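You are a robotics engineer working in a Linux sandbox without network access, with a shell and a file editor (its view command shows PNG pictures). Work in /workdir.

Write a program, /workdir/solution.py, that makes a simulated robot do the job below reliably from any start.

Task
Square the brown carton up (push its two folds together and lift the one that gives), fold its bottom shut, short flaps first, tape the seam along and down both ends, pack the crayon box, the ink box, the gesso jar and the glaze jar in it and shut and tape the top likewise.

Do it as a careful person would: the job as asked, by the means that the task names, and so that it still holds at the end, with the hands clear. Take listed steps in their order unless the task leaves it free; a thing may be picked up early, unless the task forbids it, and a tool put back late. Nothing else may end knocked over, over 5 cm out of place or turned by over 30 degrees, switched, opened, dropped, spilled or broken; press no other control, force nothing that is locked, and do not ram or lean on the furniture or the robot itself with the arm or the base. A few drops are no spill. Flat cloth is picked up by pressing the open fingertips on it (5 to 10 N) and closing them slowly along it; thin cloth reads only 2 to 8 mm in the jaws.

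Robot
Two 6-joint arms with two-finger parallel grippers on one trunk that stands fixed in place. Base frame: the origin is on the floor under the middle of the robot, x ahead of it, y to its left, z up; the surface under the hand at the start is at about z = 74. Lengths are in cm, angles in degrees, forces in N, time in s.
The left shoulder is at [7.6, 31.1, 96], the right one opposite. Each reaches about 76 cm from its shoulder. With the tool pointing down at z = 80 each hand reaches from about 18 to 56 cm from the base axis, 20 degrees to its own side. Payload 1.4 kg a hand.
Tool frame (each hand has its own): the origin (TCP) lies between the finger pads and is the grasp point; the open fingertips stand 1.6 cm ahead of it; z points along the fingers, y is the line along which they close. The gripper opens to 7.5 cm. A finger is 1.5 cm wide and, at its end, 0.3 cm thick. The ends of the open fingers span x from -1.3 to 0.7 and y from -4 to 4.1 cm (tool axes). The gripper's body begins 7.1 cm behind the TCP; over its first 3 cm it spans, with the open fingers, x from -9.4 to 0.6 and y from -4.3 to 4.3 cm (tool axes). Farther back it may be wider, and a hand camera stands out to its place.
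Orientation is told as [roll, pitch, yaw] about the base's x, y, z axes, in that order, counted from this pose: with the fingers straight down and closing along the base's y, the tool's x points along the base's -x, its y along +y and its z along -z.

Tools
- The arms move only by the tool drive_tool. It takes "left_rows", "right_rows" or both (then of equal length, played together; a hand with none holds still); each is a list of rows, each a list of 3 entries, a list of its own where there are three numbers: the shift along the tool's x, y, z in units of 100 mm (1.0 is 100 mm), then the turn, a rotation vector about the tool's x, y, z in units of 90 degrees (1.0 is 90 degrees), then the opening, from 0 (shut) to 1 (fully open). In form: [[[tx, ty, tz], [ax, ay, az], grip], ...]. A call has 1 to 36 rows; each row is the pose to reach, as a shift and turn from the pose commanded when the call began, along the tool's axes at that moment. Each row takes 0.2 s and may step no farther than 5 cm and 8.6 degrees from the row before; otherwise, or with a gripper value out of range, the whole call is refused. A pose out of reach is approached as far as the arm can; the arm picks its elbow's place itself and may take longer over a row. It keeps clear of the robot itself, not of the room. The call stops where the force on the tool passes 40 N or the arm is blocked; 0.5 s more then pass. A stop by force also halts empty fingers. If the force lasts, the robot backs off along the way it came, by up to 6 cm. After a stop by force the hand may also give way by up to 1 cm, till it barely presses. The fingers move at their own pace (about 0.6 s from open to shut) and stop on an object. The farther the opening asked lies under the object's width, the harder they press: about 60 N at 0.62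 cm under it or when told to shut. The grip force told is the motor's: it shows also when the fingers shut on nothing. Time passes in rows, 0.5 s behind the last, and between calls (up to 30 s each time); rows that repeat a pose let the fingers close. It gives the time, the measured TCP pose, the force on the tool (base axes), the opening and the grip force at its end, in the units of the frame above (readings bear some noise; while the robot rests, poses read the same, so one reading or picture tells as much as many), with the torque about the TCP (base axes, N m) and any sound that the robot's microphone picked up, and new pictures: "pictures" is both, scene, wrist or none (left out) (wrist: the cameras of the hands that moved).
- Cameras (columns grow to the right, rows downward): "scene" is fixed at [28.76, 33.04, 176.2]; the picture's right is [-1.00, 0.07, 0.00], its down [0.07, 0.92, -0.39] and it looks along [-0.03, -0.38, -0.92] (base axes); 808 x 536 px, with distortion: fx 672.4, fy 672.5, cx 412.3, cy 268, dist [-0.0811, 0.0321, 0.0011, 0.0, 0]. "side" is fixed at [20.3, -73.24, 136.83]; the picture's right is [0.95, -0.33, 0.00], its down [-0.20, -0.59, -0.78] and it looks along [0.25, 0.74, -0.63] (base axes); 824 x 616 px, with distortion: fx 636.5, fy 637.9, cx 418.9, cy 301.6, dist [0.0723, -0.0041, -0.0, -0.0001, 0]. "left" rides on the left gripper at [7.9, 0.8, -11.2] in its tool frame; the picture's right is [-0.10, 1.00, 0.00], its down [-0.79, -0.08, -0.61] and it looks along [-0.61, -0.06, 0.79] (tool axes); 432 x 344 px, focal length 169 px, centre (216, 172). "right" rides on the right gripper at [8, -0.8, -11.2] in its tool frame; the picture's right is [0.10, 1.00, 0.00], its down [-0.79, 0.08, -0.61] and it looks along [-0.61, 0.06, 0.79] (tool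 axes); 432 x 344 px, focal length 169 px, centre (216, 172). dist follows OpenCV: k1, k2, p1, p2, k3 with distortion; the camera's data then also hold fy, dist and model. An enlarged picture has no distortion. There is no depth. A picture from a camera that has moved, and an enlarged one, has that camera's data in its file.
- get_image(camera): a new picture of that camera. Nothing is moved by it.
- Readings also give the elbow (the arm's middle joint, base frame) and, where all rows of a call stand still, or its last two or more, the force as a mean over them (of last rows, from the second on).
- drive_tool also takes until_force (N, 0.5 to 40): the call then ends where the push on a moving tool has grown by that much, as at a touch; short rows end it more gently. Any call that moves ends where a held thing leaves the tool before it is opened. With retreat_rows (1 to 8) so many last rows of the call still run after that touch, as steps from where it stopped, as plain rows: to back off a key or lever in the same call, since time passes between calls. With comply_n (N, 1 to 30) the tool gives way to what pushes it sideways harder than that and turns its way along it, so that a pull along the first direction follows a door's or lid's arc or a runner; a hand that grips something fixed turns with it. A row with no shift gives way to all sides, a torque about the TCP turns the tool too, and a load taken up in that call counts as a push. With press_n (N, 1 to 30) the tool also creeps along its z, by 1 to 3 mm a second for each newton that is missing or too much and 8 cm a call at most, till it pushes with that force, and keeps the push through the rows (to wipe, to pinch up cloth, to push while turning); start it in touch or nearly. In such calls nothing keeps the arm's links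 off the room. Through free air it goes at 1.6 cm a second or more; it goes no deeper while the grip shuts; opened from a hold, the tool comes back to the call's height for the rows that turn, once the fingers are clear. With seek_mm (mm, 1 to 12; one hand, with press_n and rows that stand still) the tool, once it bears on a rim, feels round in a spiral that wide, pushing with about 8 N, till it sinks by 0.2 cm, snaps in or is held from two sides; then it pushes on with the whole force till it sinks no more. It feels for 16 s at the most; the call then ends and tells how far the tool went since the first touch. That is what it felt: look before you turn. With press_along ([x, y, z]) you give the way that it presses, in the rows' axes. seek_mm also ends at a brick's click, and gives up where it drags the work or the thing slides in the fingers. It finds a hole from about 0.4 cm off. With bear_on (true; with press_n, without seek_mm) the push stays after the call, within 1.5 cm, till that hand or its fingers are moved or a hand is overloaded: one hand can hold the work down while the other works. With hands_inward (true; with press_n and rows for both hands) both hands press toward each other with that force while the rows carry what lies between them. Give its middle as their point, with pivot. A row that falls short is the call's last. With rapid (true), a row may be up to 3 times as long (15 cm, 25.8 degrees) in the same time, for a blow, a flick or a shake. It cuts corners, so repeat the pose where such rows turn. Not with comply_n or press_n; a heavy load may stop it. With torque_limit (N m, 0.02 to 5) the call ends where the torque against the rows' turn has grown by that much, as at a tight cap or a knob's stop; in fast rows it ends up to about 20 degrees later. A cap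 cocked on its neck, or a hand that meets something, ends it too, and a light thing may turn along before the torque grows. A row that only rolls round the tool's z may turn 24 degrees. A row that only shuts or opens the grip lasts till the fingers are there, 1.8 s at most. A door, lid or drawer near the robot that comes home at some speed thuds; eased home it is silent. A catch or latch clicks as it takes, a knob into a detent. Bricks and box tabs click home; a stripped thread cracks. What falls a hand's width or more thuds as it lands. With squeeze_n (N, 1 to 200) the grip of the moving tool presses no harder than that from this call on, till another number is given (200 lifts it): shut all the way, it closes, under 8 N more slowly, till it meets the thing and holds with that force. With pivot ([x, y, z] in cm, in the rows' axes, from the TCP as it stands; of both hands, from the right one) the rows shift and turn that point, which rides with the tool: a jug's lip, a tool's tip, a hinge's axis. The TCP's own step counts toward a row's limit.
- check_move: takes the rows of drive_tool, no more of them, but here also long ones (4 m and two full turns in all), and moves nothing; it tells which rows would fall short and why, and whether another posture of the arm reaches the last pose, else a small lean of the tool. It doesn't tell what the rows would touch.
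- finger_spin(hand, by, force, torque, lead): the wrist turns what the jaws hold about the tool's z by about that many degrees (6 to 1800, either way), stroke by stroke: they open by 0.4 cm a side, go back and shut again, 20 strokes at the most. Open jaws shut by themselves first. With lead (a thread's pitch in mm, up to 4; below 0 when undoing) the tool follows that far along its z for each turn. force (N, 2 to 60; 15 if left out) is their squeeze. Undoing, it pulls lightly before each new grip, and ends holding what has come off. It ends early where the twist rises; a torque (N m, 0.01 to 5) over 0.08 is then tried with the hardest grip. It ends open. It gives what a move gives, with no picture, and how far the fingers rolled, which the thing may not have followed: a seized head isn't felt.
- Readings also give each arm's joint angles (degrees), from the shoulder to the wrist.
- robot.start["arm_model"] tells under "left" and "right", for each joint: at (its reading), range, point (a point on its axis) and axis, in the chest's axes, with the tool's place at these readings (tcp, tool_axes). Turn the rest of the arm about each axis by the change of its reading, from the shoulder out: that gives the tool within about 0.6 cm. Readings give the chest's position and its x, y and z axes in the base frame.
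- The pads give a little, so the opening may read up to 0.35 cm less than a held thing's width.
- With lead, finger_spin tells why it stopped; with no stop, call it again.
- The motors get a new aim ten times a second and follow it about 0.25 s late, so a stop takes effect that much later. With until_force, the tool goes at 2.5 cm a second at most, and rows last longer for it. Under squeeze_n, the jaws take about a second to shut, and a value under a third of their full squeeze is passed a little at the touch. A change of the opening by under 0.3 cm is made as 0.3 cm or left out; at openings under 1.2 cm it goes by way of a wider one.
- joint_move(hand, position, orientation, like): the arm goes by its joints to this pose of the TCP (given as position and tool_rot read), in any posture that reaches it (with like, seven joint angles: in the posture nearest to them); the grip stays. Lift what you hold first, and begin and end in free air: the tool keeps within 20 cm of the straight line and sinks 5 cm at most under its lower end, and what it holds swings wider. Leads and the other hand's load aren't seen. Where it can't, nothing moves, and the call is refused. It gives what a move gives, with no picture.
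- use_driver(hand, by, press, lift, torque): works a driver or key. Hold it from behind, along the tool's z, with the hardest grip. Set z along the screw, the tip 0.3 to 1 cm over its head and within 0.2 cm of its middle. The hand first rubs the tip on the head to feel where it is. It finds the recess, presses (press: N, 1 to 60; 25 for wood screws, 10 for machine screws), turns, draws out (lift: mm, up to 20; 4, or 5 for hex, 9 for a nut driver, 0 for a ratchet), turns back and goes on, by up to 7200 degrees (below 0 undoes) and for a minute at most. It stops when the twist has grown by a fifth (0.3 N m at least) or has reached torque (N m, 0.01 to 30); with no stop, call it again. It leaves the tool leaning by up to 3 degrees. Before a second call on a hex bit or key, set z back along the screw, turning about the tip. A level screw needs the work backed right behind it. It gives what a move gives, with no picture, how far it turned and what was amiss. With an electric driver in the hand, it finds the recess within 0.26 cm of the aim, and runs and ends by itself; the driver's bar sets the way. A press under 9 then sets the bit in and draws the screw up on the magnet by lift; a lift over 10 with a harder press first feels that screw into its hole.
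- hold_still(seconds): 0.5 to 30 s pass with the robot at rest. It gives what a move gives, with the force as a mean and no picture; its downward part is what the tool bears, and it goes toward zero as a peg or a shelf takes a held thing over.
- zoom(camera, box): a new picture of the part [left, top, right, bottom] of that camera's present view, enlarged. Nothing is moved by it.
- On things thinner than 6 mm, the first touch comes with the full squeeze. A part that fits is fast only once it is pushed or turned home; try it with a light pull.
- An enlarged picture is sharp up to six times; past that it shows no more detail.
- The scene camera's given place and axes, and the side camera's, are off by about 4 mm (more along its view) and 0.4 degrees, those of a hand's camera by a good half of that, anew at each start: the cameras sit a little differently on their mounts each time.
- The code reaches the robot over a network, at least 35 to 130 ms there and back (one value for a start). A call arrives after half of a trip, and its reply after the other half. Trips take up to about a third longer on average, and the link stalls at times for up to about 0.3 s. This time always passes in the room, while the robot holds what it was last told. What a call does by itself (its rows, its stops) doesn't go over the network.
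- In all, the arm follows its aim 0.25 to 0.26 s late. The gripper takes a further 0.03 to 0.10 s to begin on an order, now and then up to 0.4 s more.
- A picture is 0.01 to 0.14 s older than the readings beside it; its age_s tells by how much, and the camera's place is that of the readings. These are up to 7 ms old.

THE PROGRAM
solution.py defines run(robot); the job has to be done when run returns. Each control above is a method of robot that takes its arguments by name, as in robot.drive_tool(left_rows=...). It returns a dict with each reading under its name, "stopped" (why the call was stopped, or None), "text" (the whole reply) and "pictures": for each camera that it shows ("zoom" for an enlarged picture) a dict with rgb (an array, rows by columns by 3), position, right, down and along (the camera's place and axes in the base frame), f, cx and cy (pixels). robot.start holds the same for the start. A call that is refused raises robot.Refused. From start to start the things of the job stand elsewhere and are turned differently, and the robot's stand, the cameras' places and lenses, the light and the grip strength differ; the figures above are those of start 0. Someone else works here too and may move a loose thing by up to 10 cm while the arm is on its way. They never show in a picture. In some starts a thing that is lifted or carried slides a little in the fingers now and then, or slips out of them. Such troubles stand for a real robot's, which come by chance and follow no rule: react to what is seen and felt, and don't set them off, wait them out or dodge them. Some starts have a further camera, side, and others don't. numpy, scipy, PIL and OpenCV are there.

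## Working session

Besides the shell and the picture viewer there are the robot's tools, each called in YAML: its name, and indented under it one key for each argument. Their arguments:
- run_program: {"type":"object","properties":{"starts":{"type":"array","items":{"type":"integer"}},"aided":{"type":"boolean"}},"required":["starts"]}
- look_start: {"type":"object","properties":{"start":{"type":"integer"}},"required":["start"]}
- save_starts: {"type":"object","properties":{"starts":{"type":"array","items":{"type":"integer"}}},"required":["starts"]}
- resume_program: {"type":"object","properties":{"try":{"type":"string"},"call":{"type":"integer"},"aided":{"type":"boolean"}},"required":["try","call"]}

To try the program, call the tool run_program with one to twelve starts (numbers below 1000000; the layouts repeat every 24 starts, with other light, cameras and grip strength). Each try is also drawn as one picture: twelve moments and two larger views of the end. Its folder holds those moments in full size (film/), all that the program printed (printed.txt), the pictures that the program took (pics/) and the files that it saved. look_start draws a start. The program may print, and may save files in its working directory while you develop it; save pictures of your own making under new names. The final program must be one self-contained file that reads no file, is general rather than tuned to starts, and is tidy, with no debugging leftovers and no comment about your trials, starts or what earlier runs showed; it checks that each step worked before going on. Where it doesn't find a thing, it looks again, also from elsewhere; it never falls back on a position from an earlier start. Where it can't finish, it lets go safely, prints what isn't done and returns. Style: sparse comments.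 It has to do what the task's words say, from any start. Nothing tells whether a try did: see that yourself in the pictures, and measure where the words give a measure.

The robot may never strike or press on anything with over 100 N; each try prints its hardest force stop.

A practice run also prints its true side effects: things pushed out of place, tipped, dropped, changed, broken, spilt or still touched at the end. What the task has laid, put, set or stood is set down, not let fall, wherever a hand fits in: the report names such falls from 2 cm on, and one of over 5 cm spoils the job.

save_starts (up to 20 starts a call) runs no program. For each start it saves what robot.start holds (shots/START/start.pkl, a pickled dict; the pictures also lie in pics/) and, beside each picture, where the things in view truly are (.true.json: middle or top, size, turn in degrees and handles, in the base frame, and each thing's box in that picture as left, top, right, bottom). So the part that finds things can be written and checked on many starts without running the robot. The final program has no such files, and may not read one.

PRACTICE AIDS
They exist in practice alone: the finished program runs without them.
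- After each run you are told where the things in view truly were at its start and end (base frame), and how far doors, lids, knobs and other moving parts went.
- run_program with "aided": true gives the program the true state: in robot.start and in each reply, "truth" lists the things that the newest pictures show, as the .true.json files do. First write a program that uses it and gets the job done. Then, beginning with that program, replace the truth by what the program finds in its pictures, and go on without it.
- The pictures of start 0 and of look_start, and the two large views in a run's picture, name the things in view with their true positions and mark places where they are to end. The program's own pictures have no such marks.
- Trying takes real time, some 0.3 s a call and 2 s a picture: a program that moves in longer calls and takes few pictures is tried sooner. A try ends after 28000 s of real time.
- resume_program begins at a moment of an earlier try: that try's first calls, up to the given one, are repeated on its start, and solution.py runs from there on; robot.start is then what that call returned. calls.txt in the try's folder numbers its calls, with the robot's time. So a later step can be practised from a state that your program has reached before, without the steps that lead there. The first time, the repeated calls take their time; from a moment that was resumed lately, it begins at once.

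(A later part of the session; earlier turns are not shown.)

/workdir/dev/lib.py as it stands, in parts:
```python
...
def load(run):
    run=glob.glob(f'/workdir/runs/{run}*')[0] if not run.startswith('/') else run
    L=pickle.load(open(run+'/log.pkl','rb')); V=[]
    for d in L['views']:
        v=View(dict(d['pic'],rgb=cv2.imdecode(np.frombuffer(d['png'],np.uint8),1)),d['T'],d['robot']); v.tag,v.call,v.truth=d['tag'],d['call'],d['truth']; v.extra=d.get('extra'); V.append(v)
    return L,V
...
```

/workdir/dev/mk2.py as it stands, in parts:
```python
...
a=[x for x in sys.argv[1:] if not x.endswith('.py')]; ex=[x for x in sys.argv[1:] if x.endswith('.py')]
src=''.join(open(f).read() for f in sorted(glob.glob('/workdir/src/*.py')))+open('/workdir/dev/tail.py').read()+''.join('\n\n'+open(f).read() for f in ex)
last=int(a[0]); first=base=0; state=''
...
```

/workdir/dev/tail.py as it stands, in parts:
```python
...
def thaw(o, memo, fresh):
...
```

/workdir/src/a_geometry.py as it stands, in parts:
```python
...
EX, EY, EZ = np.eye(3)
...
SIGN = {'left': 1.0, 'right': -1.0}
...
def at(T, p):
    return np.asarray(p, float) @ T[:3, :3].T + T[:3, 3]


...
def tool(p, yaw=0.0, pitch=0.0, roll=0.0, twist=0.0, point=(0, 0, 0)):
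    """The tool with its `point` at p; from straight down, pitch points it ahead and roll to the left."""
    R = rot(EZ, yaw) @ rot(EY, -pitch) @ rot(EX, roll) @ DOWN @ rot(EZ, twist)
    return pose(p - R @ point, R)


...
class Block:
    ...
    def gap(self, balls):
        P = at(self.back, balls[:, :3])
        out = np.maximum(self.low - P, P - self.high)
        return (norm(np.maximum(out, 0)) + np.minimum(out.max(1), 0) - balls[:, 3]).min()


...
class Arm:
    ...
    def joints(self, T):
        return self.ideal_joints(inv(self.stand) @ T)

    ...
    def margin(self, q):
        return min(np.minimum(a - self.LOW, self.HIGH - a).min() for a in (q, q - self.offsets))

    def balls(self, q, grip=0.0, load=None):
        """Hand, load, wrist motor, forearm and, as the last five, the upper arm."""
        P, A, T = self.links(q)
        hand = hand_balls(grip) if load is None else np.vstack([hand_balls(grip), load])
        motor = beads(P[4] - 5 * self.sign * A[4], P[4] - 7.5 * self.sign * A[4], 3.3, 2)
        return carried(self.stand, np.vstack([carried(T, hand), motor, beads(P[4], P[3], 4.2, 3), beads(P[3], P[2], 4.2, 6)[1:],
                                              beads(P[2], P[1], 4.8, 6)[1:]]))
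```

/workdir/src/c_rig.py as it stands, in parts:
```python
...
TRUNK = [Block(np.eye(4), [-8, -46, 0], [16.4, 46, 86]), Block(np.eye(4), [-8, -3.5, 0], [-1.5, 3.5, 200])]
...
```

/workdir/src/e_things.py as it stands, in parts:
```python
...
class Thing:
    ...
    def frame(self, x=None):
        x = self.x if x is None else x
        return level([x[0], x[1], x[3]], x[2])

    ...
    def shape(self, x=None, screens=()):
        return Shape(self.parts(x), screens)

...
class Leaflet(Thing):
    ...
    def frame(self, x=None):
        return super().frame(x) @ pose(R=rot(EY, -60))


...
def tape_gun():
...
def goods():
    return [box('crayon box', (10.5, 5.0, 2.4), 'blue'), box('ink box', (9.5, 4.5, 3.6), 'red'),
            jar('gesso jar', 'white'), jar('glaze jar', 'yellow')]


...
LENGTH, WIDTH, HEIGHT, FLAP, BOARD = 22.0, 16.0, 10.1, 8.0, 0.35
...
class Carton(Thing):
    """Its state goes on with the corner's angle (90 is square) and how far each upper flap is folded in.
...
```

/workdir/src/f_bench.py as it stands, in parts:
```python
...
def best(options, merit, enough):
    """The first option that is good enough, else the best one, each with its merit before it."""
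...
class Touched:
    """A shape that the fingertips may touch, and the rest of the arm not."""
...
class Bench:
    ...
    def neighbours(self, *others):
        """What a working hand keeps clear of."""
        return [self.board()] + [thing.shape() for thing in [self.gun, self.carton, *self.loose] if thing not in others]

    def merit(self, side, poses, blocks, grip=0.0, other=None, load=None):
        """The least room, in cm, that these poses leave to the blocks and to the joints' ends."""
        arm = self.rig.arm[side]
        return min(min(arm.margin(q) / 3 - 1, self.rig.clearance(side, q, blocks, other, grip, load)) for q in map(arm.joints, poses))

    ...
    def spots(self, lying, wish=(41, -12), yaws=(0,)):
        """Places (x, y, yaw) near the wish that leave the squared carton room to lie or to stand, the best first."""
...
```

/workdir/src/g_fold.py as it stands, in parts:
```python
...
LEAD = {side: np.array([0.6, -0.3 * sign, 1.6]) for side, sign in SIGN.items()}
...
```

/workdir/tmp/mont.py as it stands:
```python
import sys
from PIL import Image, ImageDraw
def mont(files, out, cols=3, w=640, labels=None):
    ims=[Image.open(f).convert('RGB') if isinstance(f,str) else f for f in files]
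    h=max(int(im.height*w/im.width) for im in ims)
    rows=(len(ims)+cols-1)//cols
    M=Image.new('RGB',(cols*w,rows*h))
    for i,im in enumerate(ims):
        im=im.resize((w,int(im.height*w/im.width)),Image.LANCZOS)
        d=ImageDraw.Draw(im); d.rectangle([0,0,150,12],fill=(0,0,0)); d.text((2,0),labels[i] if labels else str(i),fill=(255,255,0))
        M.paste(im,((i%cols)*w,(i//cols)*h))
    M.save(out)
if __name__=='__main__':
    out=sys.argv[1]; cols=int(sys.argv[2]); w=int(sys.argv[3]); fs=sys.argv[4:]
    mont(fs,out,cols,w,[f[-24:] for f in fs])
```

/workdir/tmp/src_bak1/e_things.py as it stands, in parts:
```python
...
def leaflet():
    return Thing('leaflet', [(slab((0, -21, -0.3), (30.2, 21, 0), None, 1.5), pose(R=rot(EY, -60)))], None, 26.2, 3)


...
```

```bash
cd /workdir; cat dev/tail.py; cat dev/dry.py | head -120; cat dev/dryall.sh; ls runs | tail -20; cat tmp/h_far2.py
```

```text
# ================= development harness =================
import pickle, base64, zlib, time as _time, traceback
np.set_printoptions(suppress=True, precision=2, linewidth=200, legacy='1.25')


class Recorder:
    def __init__(self, robot, base):
        self.robot, self.count, self.Refused, self.start = robot, base, robot.Refused, robot.start
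        self.truth, self.log, self.views, self.marks, self.notes = {}, [], [], {}, []
        self.time = 0
        self.take(robot.start, 'start', {})

    def take(self, r, name, kw):
        for t in r.get('truth', []):
            self.truth[t['name'].replace('brown carton ', '')] = dict(t, call=self.count)
        self.time = r.get('time', self.time)
        self.log.append(dict({k: v for k, v in r.items() if k not in ('pictures', 'truth')}, call=self.count, name=name))

    def __getattr__(self, name):
        def call(**kw):
            r = getattr(self.robot, name)(**kw)
            self.count += 1
            self.take(r, name, kw)
            if r.get('stopped'):
                say('STOP', r['stopped'][:140])
            if 'thud' in str(r.get('heard', '')):
                say('THUD', name)
            return r
        return call


def keep(view, tag, extra=None):
    pic = {k: v for k, v in view.picture.items() if k != 'rgb'}
    REC.views.append(dict(pic=pic, png=cv2.imencode('.jpg', view.rgb, [1, 97])[1].tobytes(), T=view.T, robot=view.robot, tag=tag, call=REC.count, truth=dict(REC.truth), extra=extra))


def say(*a):
    REC.notes.append(' '.join(map(str, [f'#{REC.count} t{REC.time:.0f}', *[('%.2f' % x if isinstance(x, float) else x) for x in a]])))


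def freeze(o, memo):
    if isinstance(o, Recorder): return ('$robot',)
    if isinstance(o, View): return ('$view', {k: v for k, v in o.picture.items() if k != 'rgb'}, o.rgb.shape)
    if isinstance(o, (Bench, Rig, Arm, Thing)):
        if id(o) in memo: return ('$ref', memo[id(o)])
        memo[id(o)] = len(memo)
        return ('$obj', type(o).__name__, memo[id(o)], {k: freeze(v, memo) for k, v in o.__dict__.items() if k not in ('solids', 'play')})
    if isinstance(o, dict): return {k: freeze(v, memo) for k, v in o.items() if k not in ('pictures', 'truth')}
    if isinstance(o, list) or isinstance(o, tuple) and any(isinstance(v, Thing) for v in o): return [freeze(v, memo) for v in o]
    return o


def thaw(o, memo, fresh):
    if isinstance(o, tuple) and o and isinstance(o[0], str) and o[0][0] == '$':
        if o[0] == '$robot': return REC
        if o[0] == '$view': return View(dict(o[1], rgb=np.zeros(o[2], np.uint8)))
        if o[0] == '$ref': return memo[o[1]]
        cls = Job if o[1] == 'Job' else type(fresh[o[3]['name']]) if 'name' in o[3] else globals()[o[1]]
        obj = memo[o[2]] = cls.__new__(cls)
        if 'name' in o[3]: obj.__dict__.update(fresh[o[3]['name']].__dict__)
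        obj.__dict__.update({k: thaw(v, memo, fresh) for k, v in o[3].items() if not ('name' in o[3] and k in ('steps',))})
        return obj
    if isinstance(o, dict): return {k: thaw(v, memo, fresh) for k, v in o.items()}
    if isinstance(o, list): return [thaw(v, memo, fresh) for v in o]
    return o


def true_state(thing):
    T = REC.truth
    if thing.name == 'carton':
        out = []
        if 'left wall' in T and 'right wall' in T:
            a, b = (np.array(T[n]['centre']) for n in ('left wall', 'right wall'))
            out += ['true', (a + b) / 2, 'axis', np.array(T['left wall']['axis']), 'age', REC.count - min(T['left wall']['call'], T['right wall']['call'])]
        if 'left wall' in T: out += ['corner', T['left wall']['now']]
        if 'brown carton' in T: out += ['yaw', T['brown carton']['yaw'], 'tilt', T['brown carton']['tilt']]
        out += [{n.replace(' flap', ''): int(t['now']) for n, t in T.items() if 'flap' in n and abs(t['now']) > 3}]
        return out
    t = T.get({'tape gun': 'red tape gun'}.get(thing.name, thing.name))
    if not t: return []
    if thing.name == 'tape gun': return ['handle', at(thing.frame(), HANDLE)[:2], 'true', np.array(t['handles'][0]), t['yaw'], t.get('tilt')]
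    return ['true', np.array(t['centre']), t['yaw'], t.get('tilt')]


def instrument():
    fit, see, view, inspect = Thing.fit, Bench.see, Rig.view, Bench.inspect

    def fit2(self, *a, **k):
        x, q = fit(self, *a, **k); self.last_quality = q
        if q < FOUND: say('  poor fit', self.name, x, q)
        return x, q

    def see2(self, thing, *a, **k):
        views = see(self, thing, *a, **k)
        say('  see', thing.name, thing.x, 'q', float(thing.last_quality), len(views), *true_state(thing))
        REC.marks.setdefault('seen', []).append((REC.count, thing.name, thing.x.copy(), getattr(thing, 'lying', None), np.array(getattr(thing, 'lower', 0)), [v.call for v in views if hasattr(v, 'call')]))
        return views

    def view2(self, camera, *a, **k):
        v = view(self, camera, *a, **k); v.call = REC.count
        if REC.keeping: keep(v, camera)
        return v
    Thing.fit, Bench.see, Rig.view = fit2, see2, view2
    globals()['note'] = lambda *a: say('   .', *[{k: np.round(v, 2) for k, v in x.items()} if isinstance(x, dict) else x for x in a])
    globals()['print'] = lambda *a: say('PRINT', *a)


def run(robot):
    global REC
    import builtins
    REC = Recorder(robot, BASE)
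    instrument()
    if STATE:
        fresh = [Carton(), tape_gun(), Leaflet(), *[w[0] for w in goods()]]
        job = thaw(pickle.loads(zlib.decompress(base64.b64decode(STATE))), {}, {t.name: t for t in fresh})
        job.__dict__.setdefault('held', {}); job.rig.__dict__.setdefault('aims', {}); job.rig.__dict__.setdefault('weight', dict.fromkeys(SIGN, (ZERO, ZERO)))
    else:
        job = Job(REC)
    t0 = _time.time()
    try:
        for k in range(FIRST, min(LAST + 1, len(STEPS))):
            REC.marks[k] = (REC.count, zlib.compress(pickle.dumps(freeze(job, {}))))
            REC.keeping = k > 0
            say('==', k, STEPS[k][0])
            STEPS[k][1](job)
            if k == 0: say('table', job.table, 'front', job.front, 'leaflet', job.leaflet.x, *[(t.name[:4], t.x[:3].round(1).tolist()) for t in [job.carton, job.gun] + job.loose])
        REC.marks[k + 1] = (REC.count, zlib.compress(pickle.dumps(freeze(job, {}))))
        if 'extra' in globals(): extra(job)
        builtins.print('ok', REC.count, int(REC.time), int(_time.time() - t0))
    except Exception as e:
        say(traceback.format_exc()[-900:]); builtins.print('FAILED', k, repr(e))
    finally:
        pickle.dump(dict(log=REC.log, views=REC.views, marks=REC.marks), open('log.pkl', 'wb'))
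        open('notes.txt', 'w').write('\n'.join(REC.notes) + '\n')
"""Kinematic dry run: dry.py LAST layouts..."""
exec(open('/workdir/dev/lib.py').read())
import traceback
START=pickle.load(open('/workdir/shots/0/start.pkl','rb')); LAY=pickle.load(open('/workdir/tmp/layouts.pkl','rb'))
class Fake:
    class Refused(Exception): pass
    start=START
    def __init__(self): self.rows=0; self.calls=0
choose0=choose
def dry_job(k):
    f=Fake(); j=Job(f); rig=j.rig; j.worst={}; j.stage=0; j.trace=[]
    j.table,j.front,j.right=LAY[k]['table'],LAY[k]['front'],LAY[k].get('right',LAY[k]['x']['tape gun'][1]-4)
    for t in [j.carton,j.gun,j.leaflet]+j.loose: t.x=LAY[k]['x'][t.name].copy()
    ly=j.leaflet.x[1]; j.mat=np.array([[j.front,ly-36],[j.front+36,ly+37.5]]); j.right=ly-36
    rig.sent={s:rig.arm[s].to_readings(PARK[s]) for s in SIGN}; rig.free=dict(PARK); rig.aims=dict(PARK); rig.grip=dict.fromkeys(SIGN,0.0)
    rig.tcp=lambda s:rig.free[s]; rig.fake_width={}
    rig.width=lambda s:max(rig.grip[s]*SPAN,rig.fake_width.get(s,0.3))
    rig.wait=lambda s:None
    def note(key,v,info=''):
        key=(j.stage,key)
        if key not in j.worst or v<j.worst[key][0]: j.worst[key]=(v,info)
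    def play(steps,**o):
        n=len(steps); f.rows+=n+3; f.calls+=1; rig.heard='rip'+'snap'*(sys._getframe(2).f_locals.get('out',0)>=6)
        who=[fr.name for fr in traceback.extract_stack()[-5:-1]]
        for i,step in enumerate(steps):
            for s,T in step.items():
                rig.free[s]=rig.aims[s]=T; q=rig.arm[s].joints(T); note('margin '+s[0],rig.arm[s].margin(q),[q.round().tolist(),who[-3:]])
            if i%2==0 or i==n-1:
                B={s:rig.balls(s) for s in SIGN}; note('arms',ball_gap(B['left'],B['right']),who[-2:])
                for s in step:
                    note('leaflet',j.board().gap(B[s]),who[-3:]); note('trunk',min(b.gap(B[s][:-5]) for b in TRUNK)); U=rig.balls(s,False); note('table',(U[14:,2]-U[14:,3]).min()-j.table+0.3,who[-3:])
                    if not set(who[-3:-1])&{'grasp','let_go','slide_gun','settle','jaws','set_down','lift'}:
                        for t in j.loose+[j.gun]:
                            if t not in [h[0] for h in j.held.values()]: note(t.name[:4],j.shapes(t).gap(B[s]),who[-3:])
                    if who[-2]=='travel' or 'leave_carton' in who: note('carton',j.shapes(j.carton).gap(B[s][B[s][:,3]>1.05]),who[-4:])
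        j.trace.append((j.stage,dict(rig.free),dict(rig.grip),j.carton.x.copy()))
    cache={}
    def shapes(t):
        key=(t.name,tuple(t.x),getattr(t,'lying',0),str(getattr(t,'lower',0)))
        if key not in cache: cache[key]=t.shape()
        return cache[key]
    j.shapes=shapes
    rig.play=play; j.see=lambda *a,**k:[]; j.look=lambda *a,**k:[]
    j.inspect=lambda *a,**k:j.look_round(j.carton.shape().middle,28)
    j.inside=lambda t:(1,j.park('left'),j.watch('right',np.r_[j.carton.x[:2],j.table],bearing(rig.arm['right'].base-np.r_[j.carton.x[:2],0]),(3,10)),note('peer',2-norm(rig.camera_pose('right')[:2,3]-j.carton.x[:2])/4)); j.seam_taped=lambda:(j.inspect(),j.watch('right',at(j.carton.rim(),-END*EY),j.carton.x[2]-135,(45,55,35),45),note('end',unit(rig.camera_pose('right')[:3,3]-at(j.carton.rim(),-11*EY))@-j.carton.rim()[:3,1]))
    turn=j.turn; j.turn=lambda g,t:(j.grasps.append('lturn%d'%j.stage) if not t and j.stage!=7 else 0,turn(g,t))
    j.fake=f; j.gauge_gun=lambda:None
    grasp=j.grasp
    def grasp2(side,thing,grip):
        rig.fake_width[side]=thing.width; j.grasps.append(side[0]+':'+thing.name[:3]); return grasp(side,thing,grip)
    unload=j.unload
    def unload2(side):
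        unload(side); rig.fake_width[side]=0.3
    j.grasp,j.unload=grasp2,unload2; j.grasps=[]
    sd=j.set_down
    def sd2(side,x=None):
        if side=='left': j.grasps.append('l>%d,%d(%d)'%(x[0],x[1],j.inland(x)))
        return sd(side,x)
    j.set_down=sd2
    def choose2(options,merit,enough,what):
        o=choose0(options,merit,enough,what)
        if what!='look': note(what,merit(o),np.round(np.hstack(o),0).astype(int).tolist() if not isinstance(o,np.ndarray) or o.ndim==1 else '')
        return o
    globals()['choose']=choose2
    # no softness here: the aim is the pose
    for s in SIGN: rig.arm[s].pushing=lambda T,*l:T
    j.achieve=lambda act,done,*k:(act(),j.inspect() if 'tip' in done.__qualname__ else done())
    return j
def report(j,limits={'end':0.2,'margin l':4,'margin r':4,'arms':1.5,'table':0.3}):
    for (st,key),(v,info) in j.worst.items():
        if v<limits.get(key,0.3): print('    stage',st,key,'%.1f'%v,info)
if __name__=='__main__':
    last=int(sys.argv[1])
    for k in map(int,sys.argv[2:] or LAY):
        j=dry_job(k); t0=time.time()
        if os.path.exists('/workdir/dev/dry_patch.py'): exec(open('/workdir/dev/dry_patch.py').read())
        try:
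            spots=[]
            for j.stage in range(1,min(last+1,len(STEPS))):
                STEPS[j.stage][1](j)
                if j.stage in (2,5,9,16): spots.append(j.carton.x[:3].round().astype(int).tolist())
        except Trouble as e: print('  TROUBLE',j.stage,e)
        print(k,'calls',j.fake.calls,'time %.0f'%(j.fake.rows*0.2),'cpu %.0f'%(time.time()-t0),str(spots).replace(' ',''),*[g for g in j.grasps if g[0]=='l']); report(j)
#!/bin/bash
# dryall.sh LAST layouts...
L=$1; shift; ks=${@:-$(seq 0 23)}
export OMP_NUM_THREADS=1 OPENBLAS_NUM_THREADS=1
echo $ks | tr ' ' '\n' | xargs -P 2 -I{} sh -c "python3 /workdir/dev/dry.py $L {} > /workdir/tmp/dry_{}.txt 2>&1"
for k in $ks; do cat /workdir/tmp/dry_$k.txt; done | sed "s/'//g; s/<lambda>, //; s/, glide\]/]/; s/\.0,/,/g; s/    stage/   /"
063_start67
063_start68
063_start69
063_start70
063_start71
063_start90
064_start104
064_start73
064_start74
064_start75
064_start76
064_start77
064_start78
064_start79
064_start81
064_start82
064_start93
064_start96
065_start93
066_start93
def fold2(self, flap, pick_goal=None):
    rig, carton = self.rig, self.carton
    carton.x[:5] = 46.35, -19.55, -3.75, carton.x[3], 92.0
    first = carton.x[5 + flap]
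    pinch = lambda angle, out=0.0: {'left': self.flap_pinch(carton.rim(), flap, 20, angle, out)}
    rig.now = REC.start
    rig.aims.update(pinch(first)); rig.sent['left'] = rig.arm['left'].to_readings(pinch(first)['left']); rig.grip['left'] = 0.0
    def show():
        rig.view('scene', self.carton.shape().middle, 22)
        T = REC.truth
        say('   >', rig.tcp('left')[:3, 3] - rig.aim('left')[:3, 3], rig.now['left_contact_force'], 'tilt', T.get('brown carton', {}).get('tilt'), 'c', T['left wall']['now'], np.array(T['left wall']['centre']), np.array(T['left wall']['axis']), {n[:2]: round(t['now']) for n, t in T.items() if 'bottom' in n})
    steps = spaced({s: rig.aim(s) for s in SIGN}, list(map(pinch, np.linspace(first, 78, 8))), 0.7, 6)
    say(len(steps))
    for i in range(0, len(steps), CH):
        rig.play(steps[i:i + CH]); show()
    raise SystemError
CH = 5
Folder.fold_long_flap = fold2
```

View /workdir/runs/064_start104/film.png

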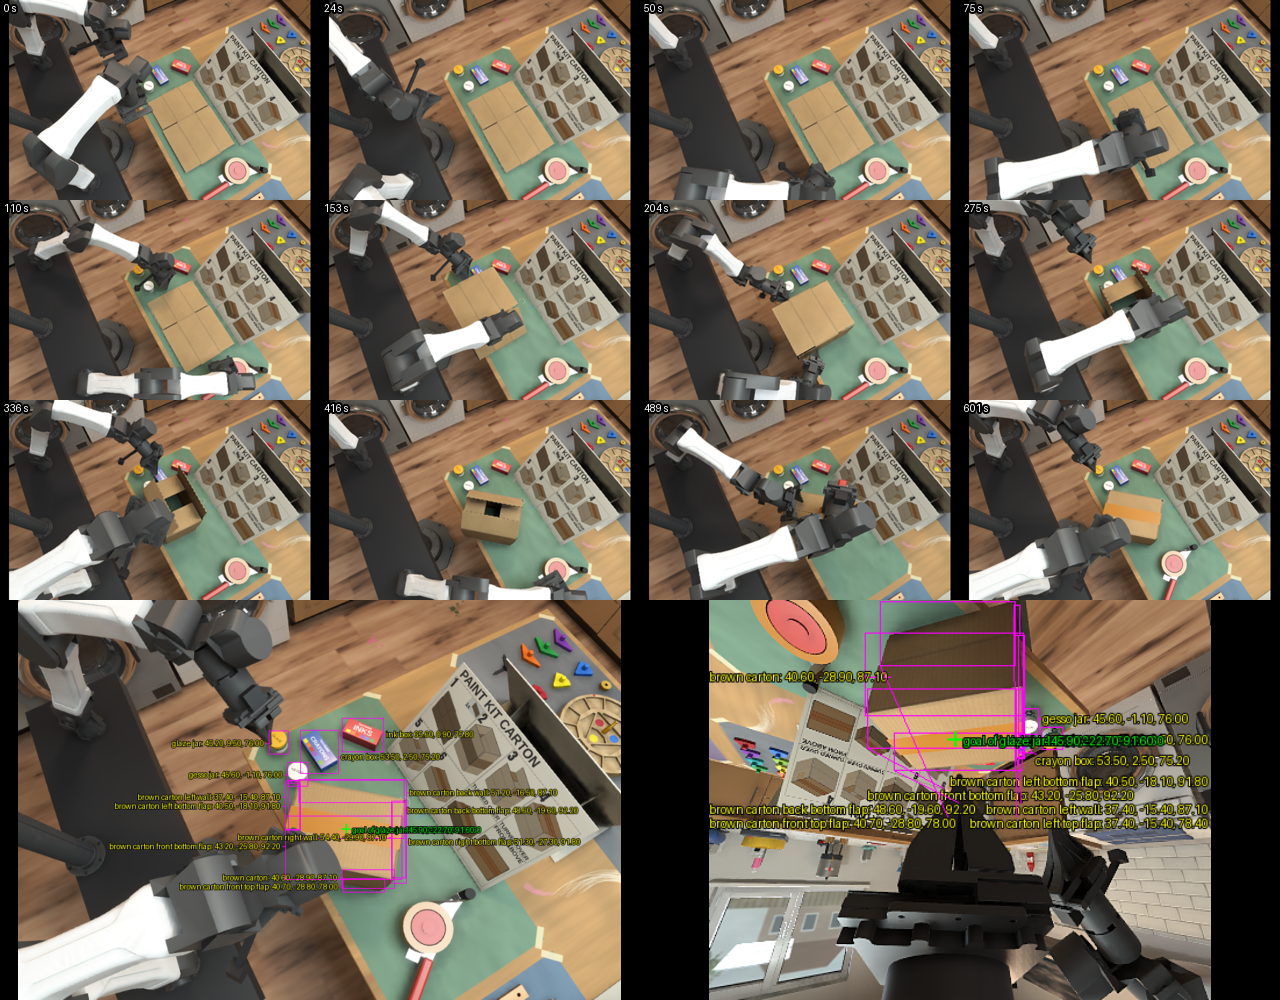

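```bash
cd /workdir; cat dev/lib.py; cat > tmp/an104.py <<'E'
exec(open('/workdir/dev/lib.py').read())
exec(open('/workdir/dev/tail.py').read().split('def true_state')[0].replace('import pickle','import pickle'))
START=pickle.load(open('/workdir/shots/0/start.pkl','rb'))
class Fake:
    class Refused(Exception): pass
    start=START
def job_at(run,k):
    global REC
    REC=Fake()
    blob=pickle.load(open(glob.glob(f'/workdir/runs/{run}*')[0]+'/log.pkl','rb'))['marks'][k][1]
    fresh = [Carton(), tape_gun(), Leaflet(), *[w[0] for w in goods()]]
    return thaw(pickle.loads(zlib.decompress(blob)), {}, {t.name: t for t in fresh})
if __name__=='__main__':
    j=job_at('064_start104',7)
    c=j.carton
    print(c.x,c.lower,j.leaflet.x,j.gun.x,j.front,[t.x for t in j.loose])
    goals=j.spots(False)
    print(np.array(goals[:24:2]))
    blocks=j.neighbours(c)
    for side in SIGN:
      sign=SIGN[side]; arm=j.rig.arm[side]
      for pitch,lean,swing in product((30,45,15),(40,33,48),(0,0.4)):
        out=[]
        for o,lift in ((4,4),(3,0),(0,0)):
            K=c.frame(); p=np.array([0,sign*(LENGTH/2+BOARD+o),-1.25])
            T=tool(at(K,p)+lift*EZ,c.x[2]*(1-swing),pitch,-sign*lean,sign*12,LEAD[side])
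            q=arm.joints(T); balls=arm.balls(q,0)
            out.append('m%.0f(%d) b%.1f'%(arm.margin(q),np.minimum(q-arm.LOW,arm.HIGH-q).argmin(),min(b.gap(balls) for b in blocks))+'[%d]'%np.argmin([b.gap(balls) for b in blocks])+' t%.1f'%min(b.gap(balls[:-5])-1 for b in TRUNK))
        print(side,pitch,lean,swing,*out,sep=' | ')
E
python3 tmp/an104.py
```

```text
import glob,os,sys,pickle,time,json
for f in sorted(glob.glob('/workdir/src/*.py')): exec(compile(open(f).read(),f,'exec'))
from PIL import Image, ImageDraw
sys.path.insert(0,'/workdir/tmp')
from mont import mont
np.set_printoptions(suppress=True, precision=2, linewidth=200)
def load(run):
    run=glob.glob(f'/workdir/runs/{run}*')[0] if not run.startswith('/') else run
    L=pickle.load(open(run+'/log.pkl','rb')); V=[]
    for d in L['views']:
        v=View(dict(d['pic'],rgb=cv2.imdecode(np.frombuffer(d['png'],np.uint8),1)),d['T'],d['robot']); v.tag,v.call,v.truth=d['tag'],d['call'],d['truth']; v.extra=d.get('extra'); V.append(v)
    return L,V
def plan_rgb(v,T,x0,x1,y0,y1,step):
    X,Y=np.meshgrid(np.arange(x0,x1,step),np.arange(y1,y0,-step))
    uv=v.pixels(at(T,np.dstack([X,Y,0*X]))).astype(np.float32)
    return cv2.remap(v.rgb,uv[...,0],uv[...,1],cv2.INTER_CUBIC)
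def gridded(img,x0,y1,step,every=2):
    im=Image.fromarray(img); d=ImageDraw.Draw(im,'RGBA')
    for x in range(int(np.ceil(x0/every))*every,int(x0+img.shape[1]*step),every):
        c=(x-x0)/step; d.line([c,0,c,im.height],fill=(255,255,0,70)); d.text((c+2,2),f'{x}',fill=(0,0,255))
    for y in range(int(y1//every)*every,int(y1-img.shape[0]*step),-every):
        r=(y1-y)/step; d.line([0,r,im.width,r],fill=(255,255,0,70)); d.text((2,r),f'{y}',fill=(0,0,255))
    return im
def overlay(v,shapes,margin=25,crop=True,colour=(255,0,255)):
    im=Image.fromarray(v.rgb); U=[v.pixels(s.edges[s.visible(s.edges,v.eye)]) for s in shapes]; A=np.vstack(U)
    lo=np.maximum(A.min(0)-margin,0) if crop else np.zeros(2); hi=np.minimum(A.max(0)+margin,v.size) if crop else v.size
    if (hi-lo).min()<8: lo,hi=np.zeros(2),v.size
    m=(lo+hi)/2; h=max((hi-lo)[0]/4,(hi-lo)[1]/3); lo=np.round(m-[2*h,1.5*h]); hi=np.round(m+[2*h,1.5*h])
    k=640/(hi-lo)[0]; im=im.crop((*lo,*hi)).resize((640,480),Image.BICUBIC); d=ImageDraw.Draw(im)
    for u in A: c=(u+0.5-lo)*k; d.ellipse([*(c-1.1),*(c+1.1)],fill=colour)
    return im
[ 45.5  -22.5   49.4   73.75  90.2   90.    90.    90.    90.  ] [0. 0. 0. 0.] [ 69.05 -26.55   0.3   73.75] [ 52.37 -47.88  36.    73.75] 38.0 [array([ 52.8 ,   2.5 , -87.5 ,  73.75]), array([ 64.8 ,   0.9 , -54.5 ,  73.75]), array([44.95, -1.05,  0.  , 73.75]), array([44.5 ,  9.7 ,  0.  , 73.75])]
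[[ 46.  -19.    0. ]
 [ 47.  -19.    0. ]
 [ 46.  -17.5   0. ]
 [ 45.  -19.    0. ]
 [ 46.  -22.    0. ]
 [ 45.  -20.5   0. ]
 [ 47.  -22.    0. ]
 [ 45.  -17.5   0. ]
 [ 50.  -19.    0. ]
 [ 50.  -20.5   0. ]
 [ 45.  -22.    0. ]
 [ 49.  -22.    0. ]]
left | 30 | 40 | 0 | m37(5) b12.5[4] t4.6 | m37(5) b11.3[4] t1.4 | m39(5) b11.3[4] t3.1
left | 30 | 40 | 0.4 | m59(5) b12.3[4] t4.7 | m60(5) b11.3[4] t1.6 | m61(5) b11.0[4] t3.3
left | 30 | 33 | 0 | m32(5) b12.5[4] t5.8 | m32(5) b11.6[4] t2.5 | m34(5) b11.6[4] t4.2
left | 30 | 33 | 0.4 | m56(5) b12.3[4] t5.7 | m56(5) b11.6[4] t2.4 | m57(5) b11.3[4] t4.0
left | 30 | 48 | 0 | m43(5) b12.4[4] t3.3 | m44(5) b10.9[4] t0.2 | m45(5) b10.9[4] t2.1
left | 30 | 48 | 0.4 | m59(2) b12.2[4] t3.5 | m58(2) b10.9[4] t0.8 | m64(5) b10.3[4] t2.8
left | 45 | 40 | 0 | m35(4) b12.6[4] t1.6 | m35(4) b12.1[4] t-0.6 | m36(4) b11.8[4] t1.6
left | 45 | 40 | 0.4 | m50(4) b12.4[4] t1.6 | m50(4) b11.5[4] t-0.5 | m52(4) b11.5[4] t1.7
left | 45 | 33 | 0 | m32(5) b12.7[4] t2.5 | m33(5) b12.3[4] t-0.0 | m36(5) b12.1[4] t2.1
left | 45 | 33 | 0.4 | m46(4) b12.5[4] t2.4 | m47(4) b11.8[4] t-0.4 | m48(4) b11.8[4] t1.8
left | 45 | 48 | 0 | m36(4) b12.6[4] t0.5 | m36(4) b11.9[4] t-0.9 | m38(4) b11.5[4] t1.4
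left | 45 | 48 | 0.4 | m55(4) b12.4[4] t0.9 | m56(2) b11.2[4] t-0.3 | m57(4) b11.1[4] t2.0
left | 15 | 40 | 0 | m33(5) b12.4[4] t7.5 | m33(5) b10.7[4] t4.2 | m34(5) b10.7[4] t5.6
left | 15 | 40 | 0.4 | m53(5) b12.2[4] t7.7 | m53(5) b10.5[4] t4.5 | m54(5) b10.3[4] t6.0
left | 15 | 33 | 0 | m30(5) b12.4[4] t8.8 | m30(5) b11.0[4] t5.6 | m32(5) b11.0[4] t7.0
left | 15 | 33 | 0.4 | m51(5) b12.2[4] t8.9 | m52(5) b10.7[4] t5.7 | m52(5) b10.5[4] t7.1
left | 15 | 48 | 0 | m36(5) b12.3[4] t6.0 | m36(5) b10.2[4] t2.6 | m37(5) b10.2[4] t4.2
left | 15 | 48 | 0.4 | m54(5) b12.1[4] t6.3 | m55(5) b10.2[4] t3.2 | m55(5) b10.0[4] t4.9
right | 30 | 40 | 0 | m-128(3) b17.9[1] t17.6 | m-109(3) b17.6[1] t17.1 | m-84(3) b17.8[1] t17.3
right | 30 | 40 | 0.4 | m-73(3) b18.0[1] t18.1 | m-52(3) b17.6[1] t17.3 | m-29(3) b12.8[1] t17.6
right | 30 | 33 | 0 | m-98(3) b18.2[1] t18.4 | m-78(3) b17.9[1] t17.6 | m-54(3) b18.2[1] t17.8
right | 30 | 33 | 0.4 | m-45(3) b18.7[1] t18.7 | m-28(2) b12.8[1] t17.8 | m2(3) b9.1[1] t20.2
right | 30 | 48 | 0 | m-162(3) b17.7[1] t13.5 | m-143(3) b16.4[1] t16.4 | m-118(3) b16.6[1] t16.7
right | 30 | 48 | 0.4 | m-106(3) b17.6[1] t17.4 | m-87(3) b17.1[1] t16.6 | m-62(3) b17.4[1] t16.8
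right | 45 | 40 | 0 | m-114(3) b17.5[1] t17.4 | m-95(3) b17.0[1] t16.5 | m-70(3) b17.3[1] t16.8
right | 45 | 40 | 0.4 | m-39(3) b17.9[1] t17.8 | m-20(2) b9.0[1] t16.9 | m7(3) b5.2[1] t20.7
right | 45 | 33 | 0 | m-80(3) b17.8[1] t17.9 | m-60(3) b17.4[1] t17.0 | m-36(3) b12.0[1] t17.3
right | 45 | 33 | 0.4 | m-11(2) b10.2[1] t18.4 | m17(3) b6.0[1] t21.2 | m27(3) b6.0[1] t23.6
right | 45 | 48 | 0 | m-151(3) b17.4[1] t15.9 | m-133(3) b15.9[1] t15.9 | m-107(3) b16.1[1] t16.2
right | 45 | 48 | 0.4 | m-81(3) b17.4[1] t17.1 | m-62(3) b16.9[1] t16.2 | m-37(3) b10.4[1] t16.5
right | 15 | 40 | 0 | m-149(3) b18.4[1] t12.8 | m-130(3) b17.5[1] t15.6 | m-106(3) b17.7[1] t17.4
right | 15 | 40 | 0.4 | m-110(3) b18.1[1] t18.1 | m-90(3) b17.9[1] t17.3 | m-66(3) b18.1[1] t17.5
right | 15 | 33 | 0 | m-123(3) b18.6[1] t16.2 | m-103(3) b18.4[1] t17.6 | m-80(3) b18.6[1] t17.9
right | 15 | 33 | 0.4 | m-87(3) b18.4[1] t18.7 | m-66(3) b18.2[1] t17.8 | m-44(3) b16.9[1] t18.1
right | 15 | 48 | 0 | m-179(3) b17.8[1] t7.2 | m-160(3) b16.4[1] t11.9 | m-135(3) b16.5[1] t16.8
right | 15 | 48 | 0.4 | m-137(3) b17.7[1] t16.6 | m-118(3) b16.9[1] t16.6 | m-93(3) b17.1[1] t16.9
```

```bash
cd /workdir; cat tmp/mc_moved.py; grep -h "see carton" runs/06[34]*/notes.txt | wc -l; python3 - <<'E'
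import glob,re
# planned vs. found carton pose at step starts
import pickle,zlib
exec(open('/workdir/tmp/an104.py').read().split("if __name__")[0])
for run in sorted(glob.glob('/workdir/runs/06[34]*')):
    L=pickle.load(open(run+'/log.pkl','rb'))['marks']
    out=[]
    for k in (2,3,4,5,6,7,8,9,10,14,17,18):
        if k in L:
            st=pickle.loads(zlib.decompress(L[k][1]))
            out.append('%d:%.0f,%.0f,%.0f'%(k,*st[3]['carton'][3]['x'][:3]))
    print(run[-8:],*out)
E
```

```text
import sys; A=sys.argv[1:]; sys.argv=['x']
__name__='mc'
exec(open('/workdir/dev/dry.py').read())
rng=np.random.default_rng(int(A[0]))
res=[]
for k in map(int,A[1:]):
    j=dry_job(k)
    for j.stage in range(1,10): STEPS[j.stage][1](j)
    j.park(*SIGN)
    for n in range(4):
        thing=j.loose[0]; x0=thing.x.copy()
        for trial in range(5):
            for _ in range(200):
                base=x0[:2] if trial<3 else np.array([j.front+8,3])
                a=rng.uniform(0,360); thing.x=np.r_[base+rng.uniform(5,10)*np.array([cos(a),sin(a)]),x0[2]+rng.uniform(-15,15) if trial<3 else rng.uniform(0,180),x0[3]]
                E=np.column_stack([thing.shape().edges,np.zeros(len(thing.shape().edges))])
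                gap=min(b.gap(E) for b in j.neighbours(thing))
                if gap>1 and j.inland(thing.x)>2: break
            else: continue
            blocks=j.neighbours(thing)
            r=j.packing_grip(thing,blocks)[0]; l=np.nan
            if r<0.6:
                reaches = [(0, 0, 0)] + bool(thing.spin) * list(product((0, -3), (0, 14, -14), (0, 25, -25)))
                options = [(heading, pitch, *reach) for reach in reaches for pitch in (20, 35, 5, 48) for heading in headings(thing)]
                l=best(options,lambda option: j.grip_room('left', thing, grip_on(thing, *option), blocks),1)[0]
            res.append((r,l))
            if r<0.6 and l<0.3:
                gaps={t.name[:4]:round(float(t.shape().gap(E)),1) for t in [j.carton]+j.loose if t is not thing and t.shape().gap(E)<8}
                print(k,thing.name,thing.x[:3].round(),'r %.1f l %.1f'%(r,l),gaps,'leaf %.1f'%j.board().gap(E),flush=True)
        j.loose.remove(thing)
R=np.array(res); print('n',len(R),'right ok',(R[:,0]>=0.6).mean(),'fail',((R[:,0]<0.6)&(R[:,1]<-1)).mean(),'tight',((R[:,0]<0.6)&(R[:,1]<0.3)).mean())
698
_start60 2:40,-19,0 3:44,-15,1 4:44,-15,-0 5:45,-14,-0 6:41,-16,45 7:41,-16,45 8:44,-14,0 9:41,-16,0 10:40,-22,10 14:40,-22,9 17:41,-16,44 18:40,-16,44
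_start61 2:41,-13,0 3:41,-11,1 4:42,-11,1 5:42,-11,1 6:41,-16,44 7:41,-16,44 8:41,-11,1 9:41,-12,1 10:43,-22,10 14:43,-21,8 17:41,-16,45 18:41,-16,45
_start62 2:46,-12,0 3:46,-12,-0 4:46,-11,-0 5:47,-12,-0 6:45,-19,50 7:46,-19,50 8:46,-12,-2 9:46,-11,1 10:44,-20,15 14:44,-20,15 17:45,-16,44 18:45,-17,44
_start63 2:41,-12,2 3:41,-12,-0 4:41,-11,-0 5:42,-12,-1 6:40,-16,45 7:40,-16,45 8:41,-11,-1 9:41,-12,0 10:38,-17,15 14:38,-17,14 17:41,-14,44 18:41,-14,44
_start64 2:41,-12,-1 3:41,-11,1 4:42,-12,0 5:42,-11,-0 6:41,-16,45 7:41,-16,45 8:41,-11,0 9:41,-11,1 10:45,-17,19 14:45,-17,20 17:41,-16,41 18:41,-16,40
_start65 2:41,-13,1 3:42,-13,-1 4:42,-13,-1 5:42,-13,-1 6:41,-16,45 7:41,-16,44 8:42,-13,-1 9:41,-13,0 10:43,-20,14 14:43,-20,14 17:41,-16,45 18:41,-16,44
_start67 2:41,-26,2 3:42,-19,4 4:43,-19,3 5:43,-19,3 6:41,-21,45 7:41,-21,46 8:41,-19,-4 9:41,-19,2 10:42,-24,12 14:42,-23,10 17:41,-16,44 18:41,-16,44
_start68 2:41,-13,-0 3:41,-12,1 4:41,-11,1 5:41,-12,-2 6:40,-16,44 7:40,-16,45 8:41,-11,-1 9:41,-12,1 10:38,-19,10 14:38,-19,9 17:41,-15,45 18:41,-16,45
_start69 2:46,-20,-2 3:46,-17,2 4:47,-18,1 5:47,-17,1 6:46,-21,49 7:46,-21,49 8:46,-17,-2 9:47,-17,1 10:45,-23,9
_start70 2:41,-12,1 3:42,-11,2 4:42,-11,2 5:42,-11,2 6:41,-16,45 7:41,-16,45 8:41,-11,-1 9:41,-11,2 10:45,-17,20 14:46,-17,19 17:41,-14,45 18:41,-14,45
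_start71 2:41,-19,1 3:41,-13,0 4:41,-13,1 5:42,-13,-1 6:41,-16,45 7:41,-16,46 8:41,-13,2 9:41,-13,1 10:41,-22,9 14:41,-22,9 17:41,-16,45 18:41,-16,45
_start90 2:46,-11,2 3:46,-11,2 4:46,-11,1 5:47,-12,-0 6:46,-19,49 7:46,-19,49 8:46,-11,-1 9:46,-12,1 10:44,-19,20 14:44,-19,19 17:46,-15,44 18:46,-15,44
start104 2:45,-23,1 3:46,-19,-1 4:47,-19,-1 5:47,-19,-3 6:45,-22,49 7:46,-22,49
_start73 2:41,-13,1 3:42,-11,2 4:42,-11,2 5:42,-11,1 6:41,-16,45 7:41,-17,45 8:42,-11,-1 9:41,-12,-0 10:42,-21,16 14:43,-21,10 17:41,-16,45 18:41,-16,44
_start74 2:46,-17,1 3:47,-12,-2 4:47,-11,-2 5:47,-12,-2 6:46,-17,50 7:46,-17,50 8:47,-11,-1 9:46,-11,-0 10:42,-22,14 14:42,-22,16 17:45,-16,49 18:45,-16,49
_start75 2:41,-11,0 3:42,-11,1 4:42,-11,1 5:43,-12,1 6:41,-16,45 7:41,-16,45 8:41,-12,-2 9:41,-11,0 10:41,-16,19 14:41,-16,19 17:41,-14,45 18:41,-14,45
_start76 2:46,-12,-0 3:49,-11,0 4:49,-11,1 5:49,-12,-2 6:45,-16,45 7:46,-16,45 8:46,-11,-1 9:46,-12,0 10:45,-18,19 14:45,-17,19 17:46,-16,44 18:46,-16,44
_start77 2:40,-18,1 3:41,-13,0 4:41,-13,1 5:42,-13,-1 6:40,-16,45 7:40,-16,45 8:41,-13,-0 9:40,-13,1 10:40,-22,11 14:40,-22,10 17:40,-17,44 18:40,-17,43
_start78 2:40,-13,0 3:41,-11,2 4:42,-11,2 5:42,-11,-0 6:41,-16,45 7:41,-16,45 8:41,-11,-1 9:41,-12,1 10:45,-17,19 14:45,-17,19 17:40,-16,41 18:40,-16,40
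_start79 2:39,-14,0 3:42,-14,0 4:42,-14,-0 5:42,-14,-2 6:40,-16,45 7:40,-16,44 8:41,-14,-1 9:40,-14,-0 10:42,-22,14 14:42,-22,13 17:40,-16,45 18:40,-16,45
_start81 2:41,-14,1 3:42,-12,-1 4:43,-12,-1 5:43,-12,-1 6:42,-16,45 7:42,-16,44 8:42,-12,2 9:42,-12,-1 10:42,-18,21 14:41,-17,21 17:42,-13,44 18:42,-13,45
_start82 2:42,-12,0 3:42,-11,2 4:43,-11,4 5:43,-11,3 6:42,-16,46 7:42,-16,45 8:42,-11,-1 9:42,-11,3 10:43,-19,15 14:44,-21,13 17:42,-16,45 18:42,-16,45
_start93 2:46,-22,3 3:46,-19,-0 4:46,-19,0 5:46,-20,-3
_start96 2:36,-15,-1 3:41,-12,-10 4:42,-17,1 5:42,-17,-2 6:37,-22,35 7:37,-22,35 8:40,-12,-1 9:36,-12,1 10:41,-25,10 14:41,-24,9 17:37,-19,35 18:37,-19,35
```

```bash
cd /workdir; cat > tmp/an104b.py <<'E'
exec(open('/workdir/tmp/an104.py').read().split("if __name__")[0])
j=job_at('064_start104',7); c=j.carton; blocks=j.neighbours(c)
for spot in ((45.5,-22.5,49.4),(47,-23,53),(46,-19,50),(41,-16,45),(37,-22,35)):
  c.x[:3]=spot; K=c.frame(); touched=Touched(c.shape())
  for askew in (0,3):
    line=[]
    for side in SIGN:
      sign=SIGN[side]; arm=j.rig.arm[side]
      def poses(st):
        pitch,lean,swing=st
        return [tool(at(K,np.array([sign*askew,sign*(LENGTH/2+BOARD+o),-1.25]))+lift*EZ,c.x[2]*(1-swing),pitch,-sign*lean,sign*12,LEAD[side]) for o,lift in ((4,4),(3,0),(0,0))]
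      for opts in (product((30,45,15),(40,33,48),(0,0.4)),product((30,45,15,55),(40,33,48),(0,0.4,0.55))):
        m,st=best(opts,lambda st:j.merit(side,poses(st),blocks),0.7)
        line.append('%s %.1f %s cart %.1f'%(side[0],m,st,touched.gap(arm.balls(arm.joints(poses(st)[2]),0))))
    print(spot,askew,*line,sep=' | ')
E
python3 tmp/an104b.py; grep -h -A0 "stances" runs/06[34]*start{69,62,74,90,60}/notes.txt | grep -E "\[[0-9. -]*\]" | awk 'NR%4==2' | cut -c1-150
```

```text
(45.5, -22.5, 49.4) | 0 | l 1.4 (30, 40, 0) cart 0.8 | l 1.4 (30, 40, 0) cart 0.8 | r -4.8 (45, 33, 0.4) cart -0.6 | r 6.0 (45, 33, 0.55) cart -0.9
(45.5, -22.5, 49.4) | 3 | l 2.9 (30, 40, 0) cart 0.8 | l 2.9 (30, 40, 0) cart 0.8 | r -1.0 (45, 33, 0.4) cart -0.6 | r 6.0 (45, 33, 0.55) cart -0.8
(47, -23, 53) | 0 | l 2.2 (30, 40, 0) cart 0.8 | l 2.2 (30, 40, 0) cart 0.8 | r -11.4 (45, 33, 0.4) cart -0.6 | r 3.8 (55, 33, 0.55) cart -2.1
(47, -23, 53) | 3 | l 3.6 (30, 40, 0) cart 0.8 | l 3.6 (30, 40, 0) cart 0.8 | r -10.1 (45, 33, 0.4) cart -0.6 | r 2.2 (45, 33, 0.55) cart -0.9
(46, -19, 50) | 0 | l 1.7 (30, 40, 0) cart 0.8 | l 1.7 (30, 40, 0) cart 0.8 | r 2.1 (45, 33, 0.4) cart -0.6 | r 2.1 (45, 40, 0.55) cart -0.8
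(46, -19, 50) | 3 | l 3.2 (30, 40, 0) cart 0.8 | l 3.2 (30, 40, 0) cart 0.8 | r 2.5 (45, 33, 0.4) cart -0.6 | r 2.4 (45, 40, 0.55) cart -0.4
(41, -16, 45) | 0 | l 1.3 (30, 33, 0) cart 0.2 | l 1.3 (30, 33, 0) cart 0.2 | r 3.4 (30, 33, 0.4) cart 0.1 | r 3.2 (30, 40, 0.55) cart 0.4
(41, -16, 45) | 3 | l 0.7 (30, 40, 0.4) cart 0.4 | l 0.7 (30, 40, 0.4) cart 0.4 | r 3.6 (30, 33, 0.4) cart 0.1 | r 3.1 (30, 40, 0.55) cart 0.4
(37, -22, 35) | 0 | l 1.3 (30, 33, 0) cart 0.2 | l 1.3 (30, 33, 0) cart 0.2 | r 4.6 (30, 33, 0.4) cart 0.2 | r 3.2 (30, 40, 0.55) cart 0.5
(37, -22, 35) | 3 | l 1.3 (30, 33, 0) cart 0.3 | l 1.3 (30, 33, 0) cart 0.3 | r 4.2 (30, 33, 0.4) cart 0.2 | r 2.6 (30, 40, 0.55) cart 0.5
#212 t548    . stances [ 46.  -17.5   0. ] ((30, 30), 40, 0) ((45, 45), 33, 0.4)
#223 t570    . stances [ 46.  -11.5   0. ] ((30, 30), 40, 0) ((45, 45), 33, 0.4)
#217 t542    . stances [ 46.  -11.5   0. ] ((30, 30), 40, 0) ((45, 45), 33, 0.4)
#214 t552    . stances [ 46.  -11.5   0. ] ((30, 30), 40, 0) ((45, 45), 33, 0.4)
#213 t549    . stances [ 44.  -14.5   0. ] ((30, 30), 40, 0) ((30, 30), 33, 0.4)
```

```bash
cd /workdir; cat > tmp/an104c.py <<'E'
exec(open('/workdir/tmp/an104.py').read().split("if __name__")[0])
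j=job_at('064_start104',7); c=j.carton; blocks=j.neighbours(c)
for spot in ((45.5,-22.5,49.4),(47,-23,53),(49,-24,55)):
  c.x[:3]=spot; K=c.frame(); touched=Touched(c.shape())
  for askew in (0,3):
      side='right'
      sign=SIGN[side]; arm=j.rig.arm[side]
      def poses(st):
        pitch,lean,swing=st
        return [tool(at(K,np.array([sign*askew,sign*(LENGTH/2+BOARD+o),-1.25]))+lift*EZ,c.x[2]*(1-swing),pitch,-sign*lean,sign*12,LEAD[side]) for o,lift in ((4,4),(3,0),(0,0))]
      R=[]
      for st in product((15,22,30,38,45,55),(40,33,48,55),(0.4,0.55,0.7,0.85,1.0)):
        m=j.merit(side,poses(st),blocks); g=touched.gap(arm.balls(arm.joints(poses(st)[2]),0))
        if m>0.7: R.append((round(g,1),round(m,1),st))
      print(spot,askew,sorted(R,reverse=True)[:5])
E
python3 tmp/an104c.py | sed 's/np.float64//g'
```

```text
(45.5, -22.5, 49.4) 0 [(-0.3, 2.6, (30, 48, 1.0)), (-0.6, 4.3, (38, 55, 1.0)), (-0.7, 7.7, (30, 40, 1.0)), (-0.7, 1.7, (22, 33, 1.0)), (-0.7, 1.2, (38, 48, 0.85))]
(45.5, -22.5, 49.4) 3 [(0.1, 3.4, (38, 55, 1.0)), (-0.1, 1.4, (55, 55, 0.85)), (-0.2, 2.2, (55, 48, 0.7)), (-0.2, 2.2, (30, 40, 0.85)), (-0.3, 4.1, (45, 48, 0.85))]
(47, -23, 53) 0 [(-1.0, 3.8, (38, 40, 0.85)), (-1.0, 2.6, (30, 40, 1.0)), (-1.2, 6.0, (45, 33, 1.0)), (-1.2, 5.4, (38, 48, 1.0)), (-1.2, 1.5, (45, 40, 0.7))]
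(47, -23, 53) 3 [(-0.6, 3.4, (45, 48, 0.85)), (-0.6, 3.1, (45, 55, 1.0)), (-0.8, 5.4, (38, 48, 1.0)), (-0.8, 2.9, (45, 40, 0.7)), (-0.9, 4.7, (30, 40, 1.0))]
(49, -24, 55) 0 [(-1.1, 6.0, (45, 33, 1.0)), (-1.4, 5.2, (45, 40, 1.0)), (-1.5, 7.5, (38, 33, 1.0)), (-1.5, 6.0, (45, 33, 0.85)), (-1.6, 4.4, (45, 40, 0.85))]
(49, -24, 55) 3 [(-1.0, 2.2, (55, 48, 0.85)), (-1.1, 6.0, (45, 33, 1.0)), (-1.1, 1.4, (55, 55, 1.0)), (-1.2, 3.1, (55, 40, 0.7)), (-1.3, 3.8, (55, 33, 1.0))]
```

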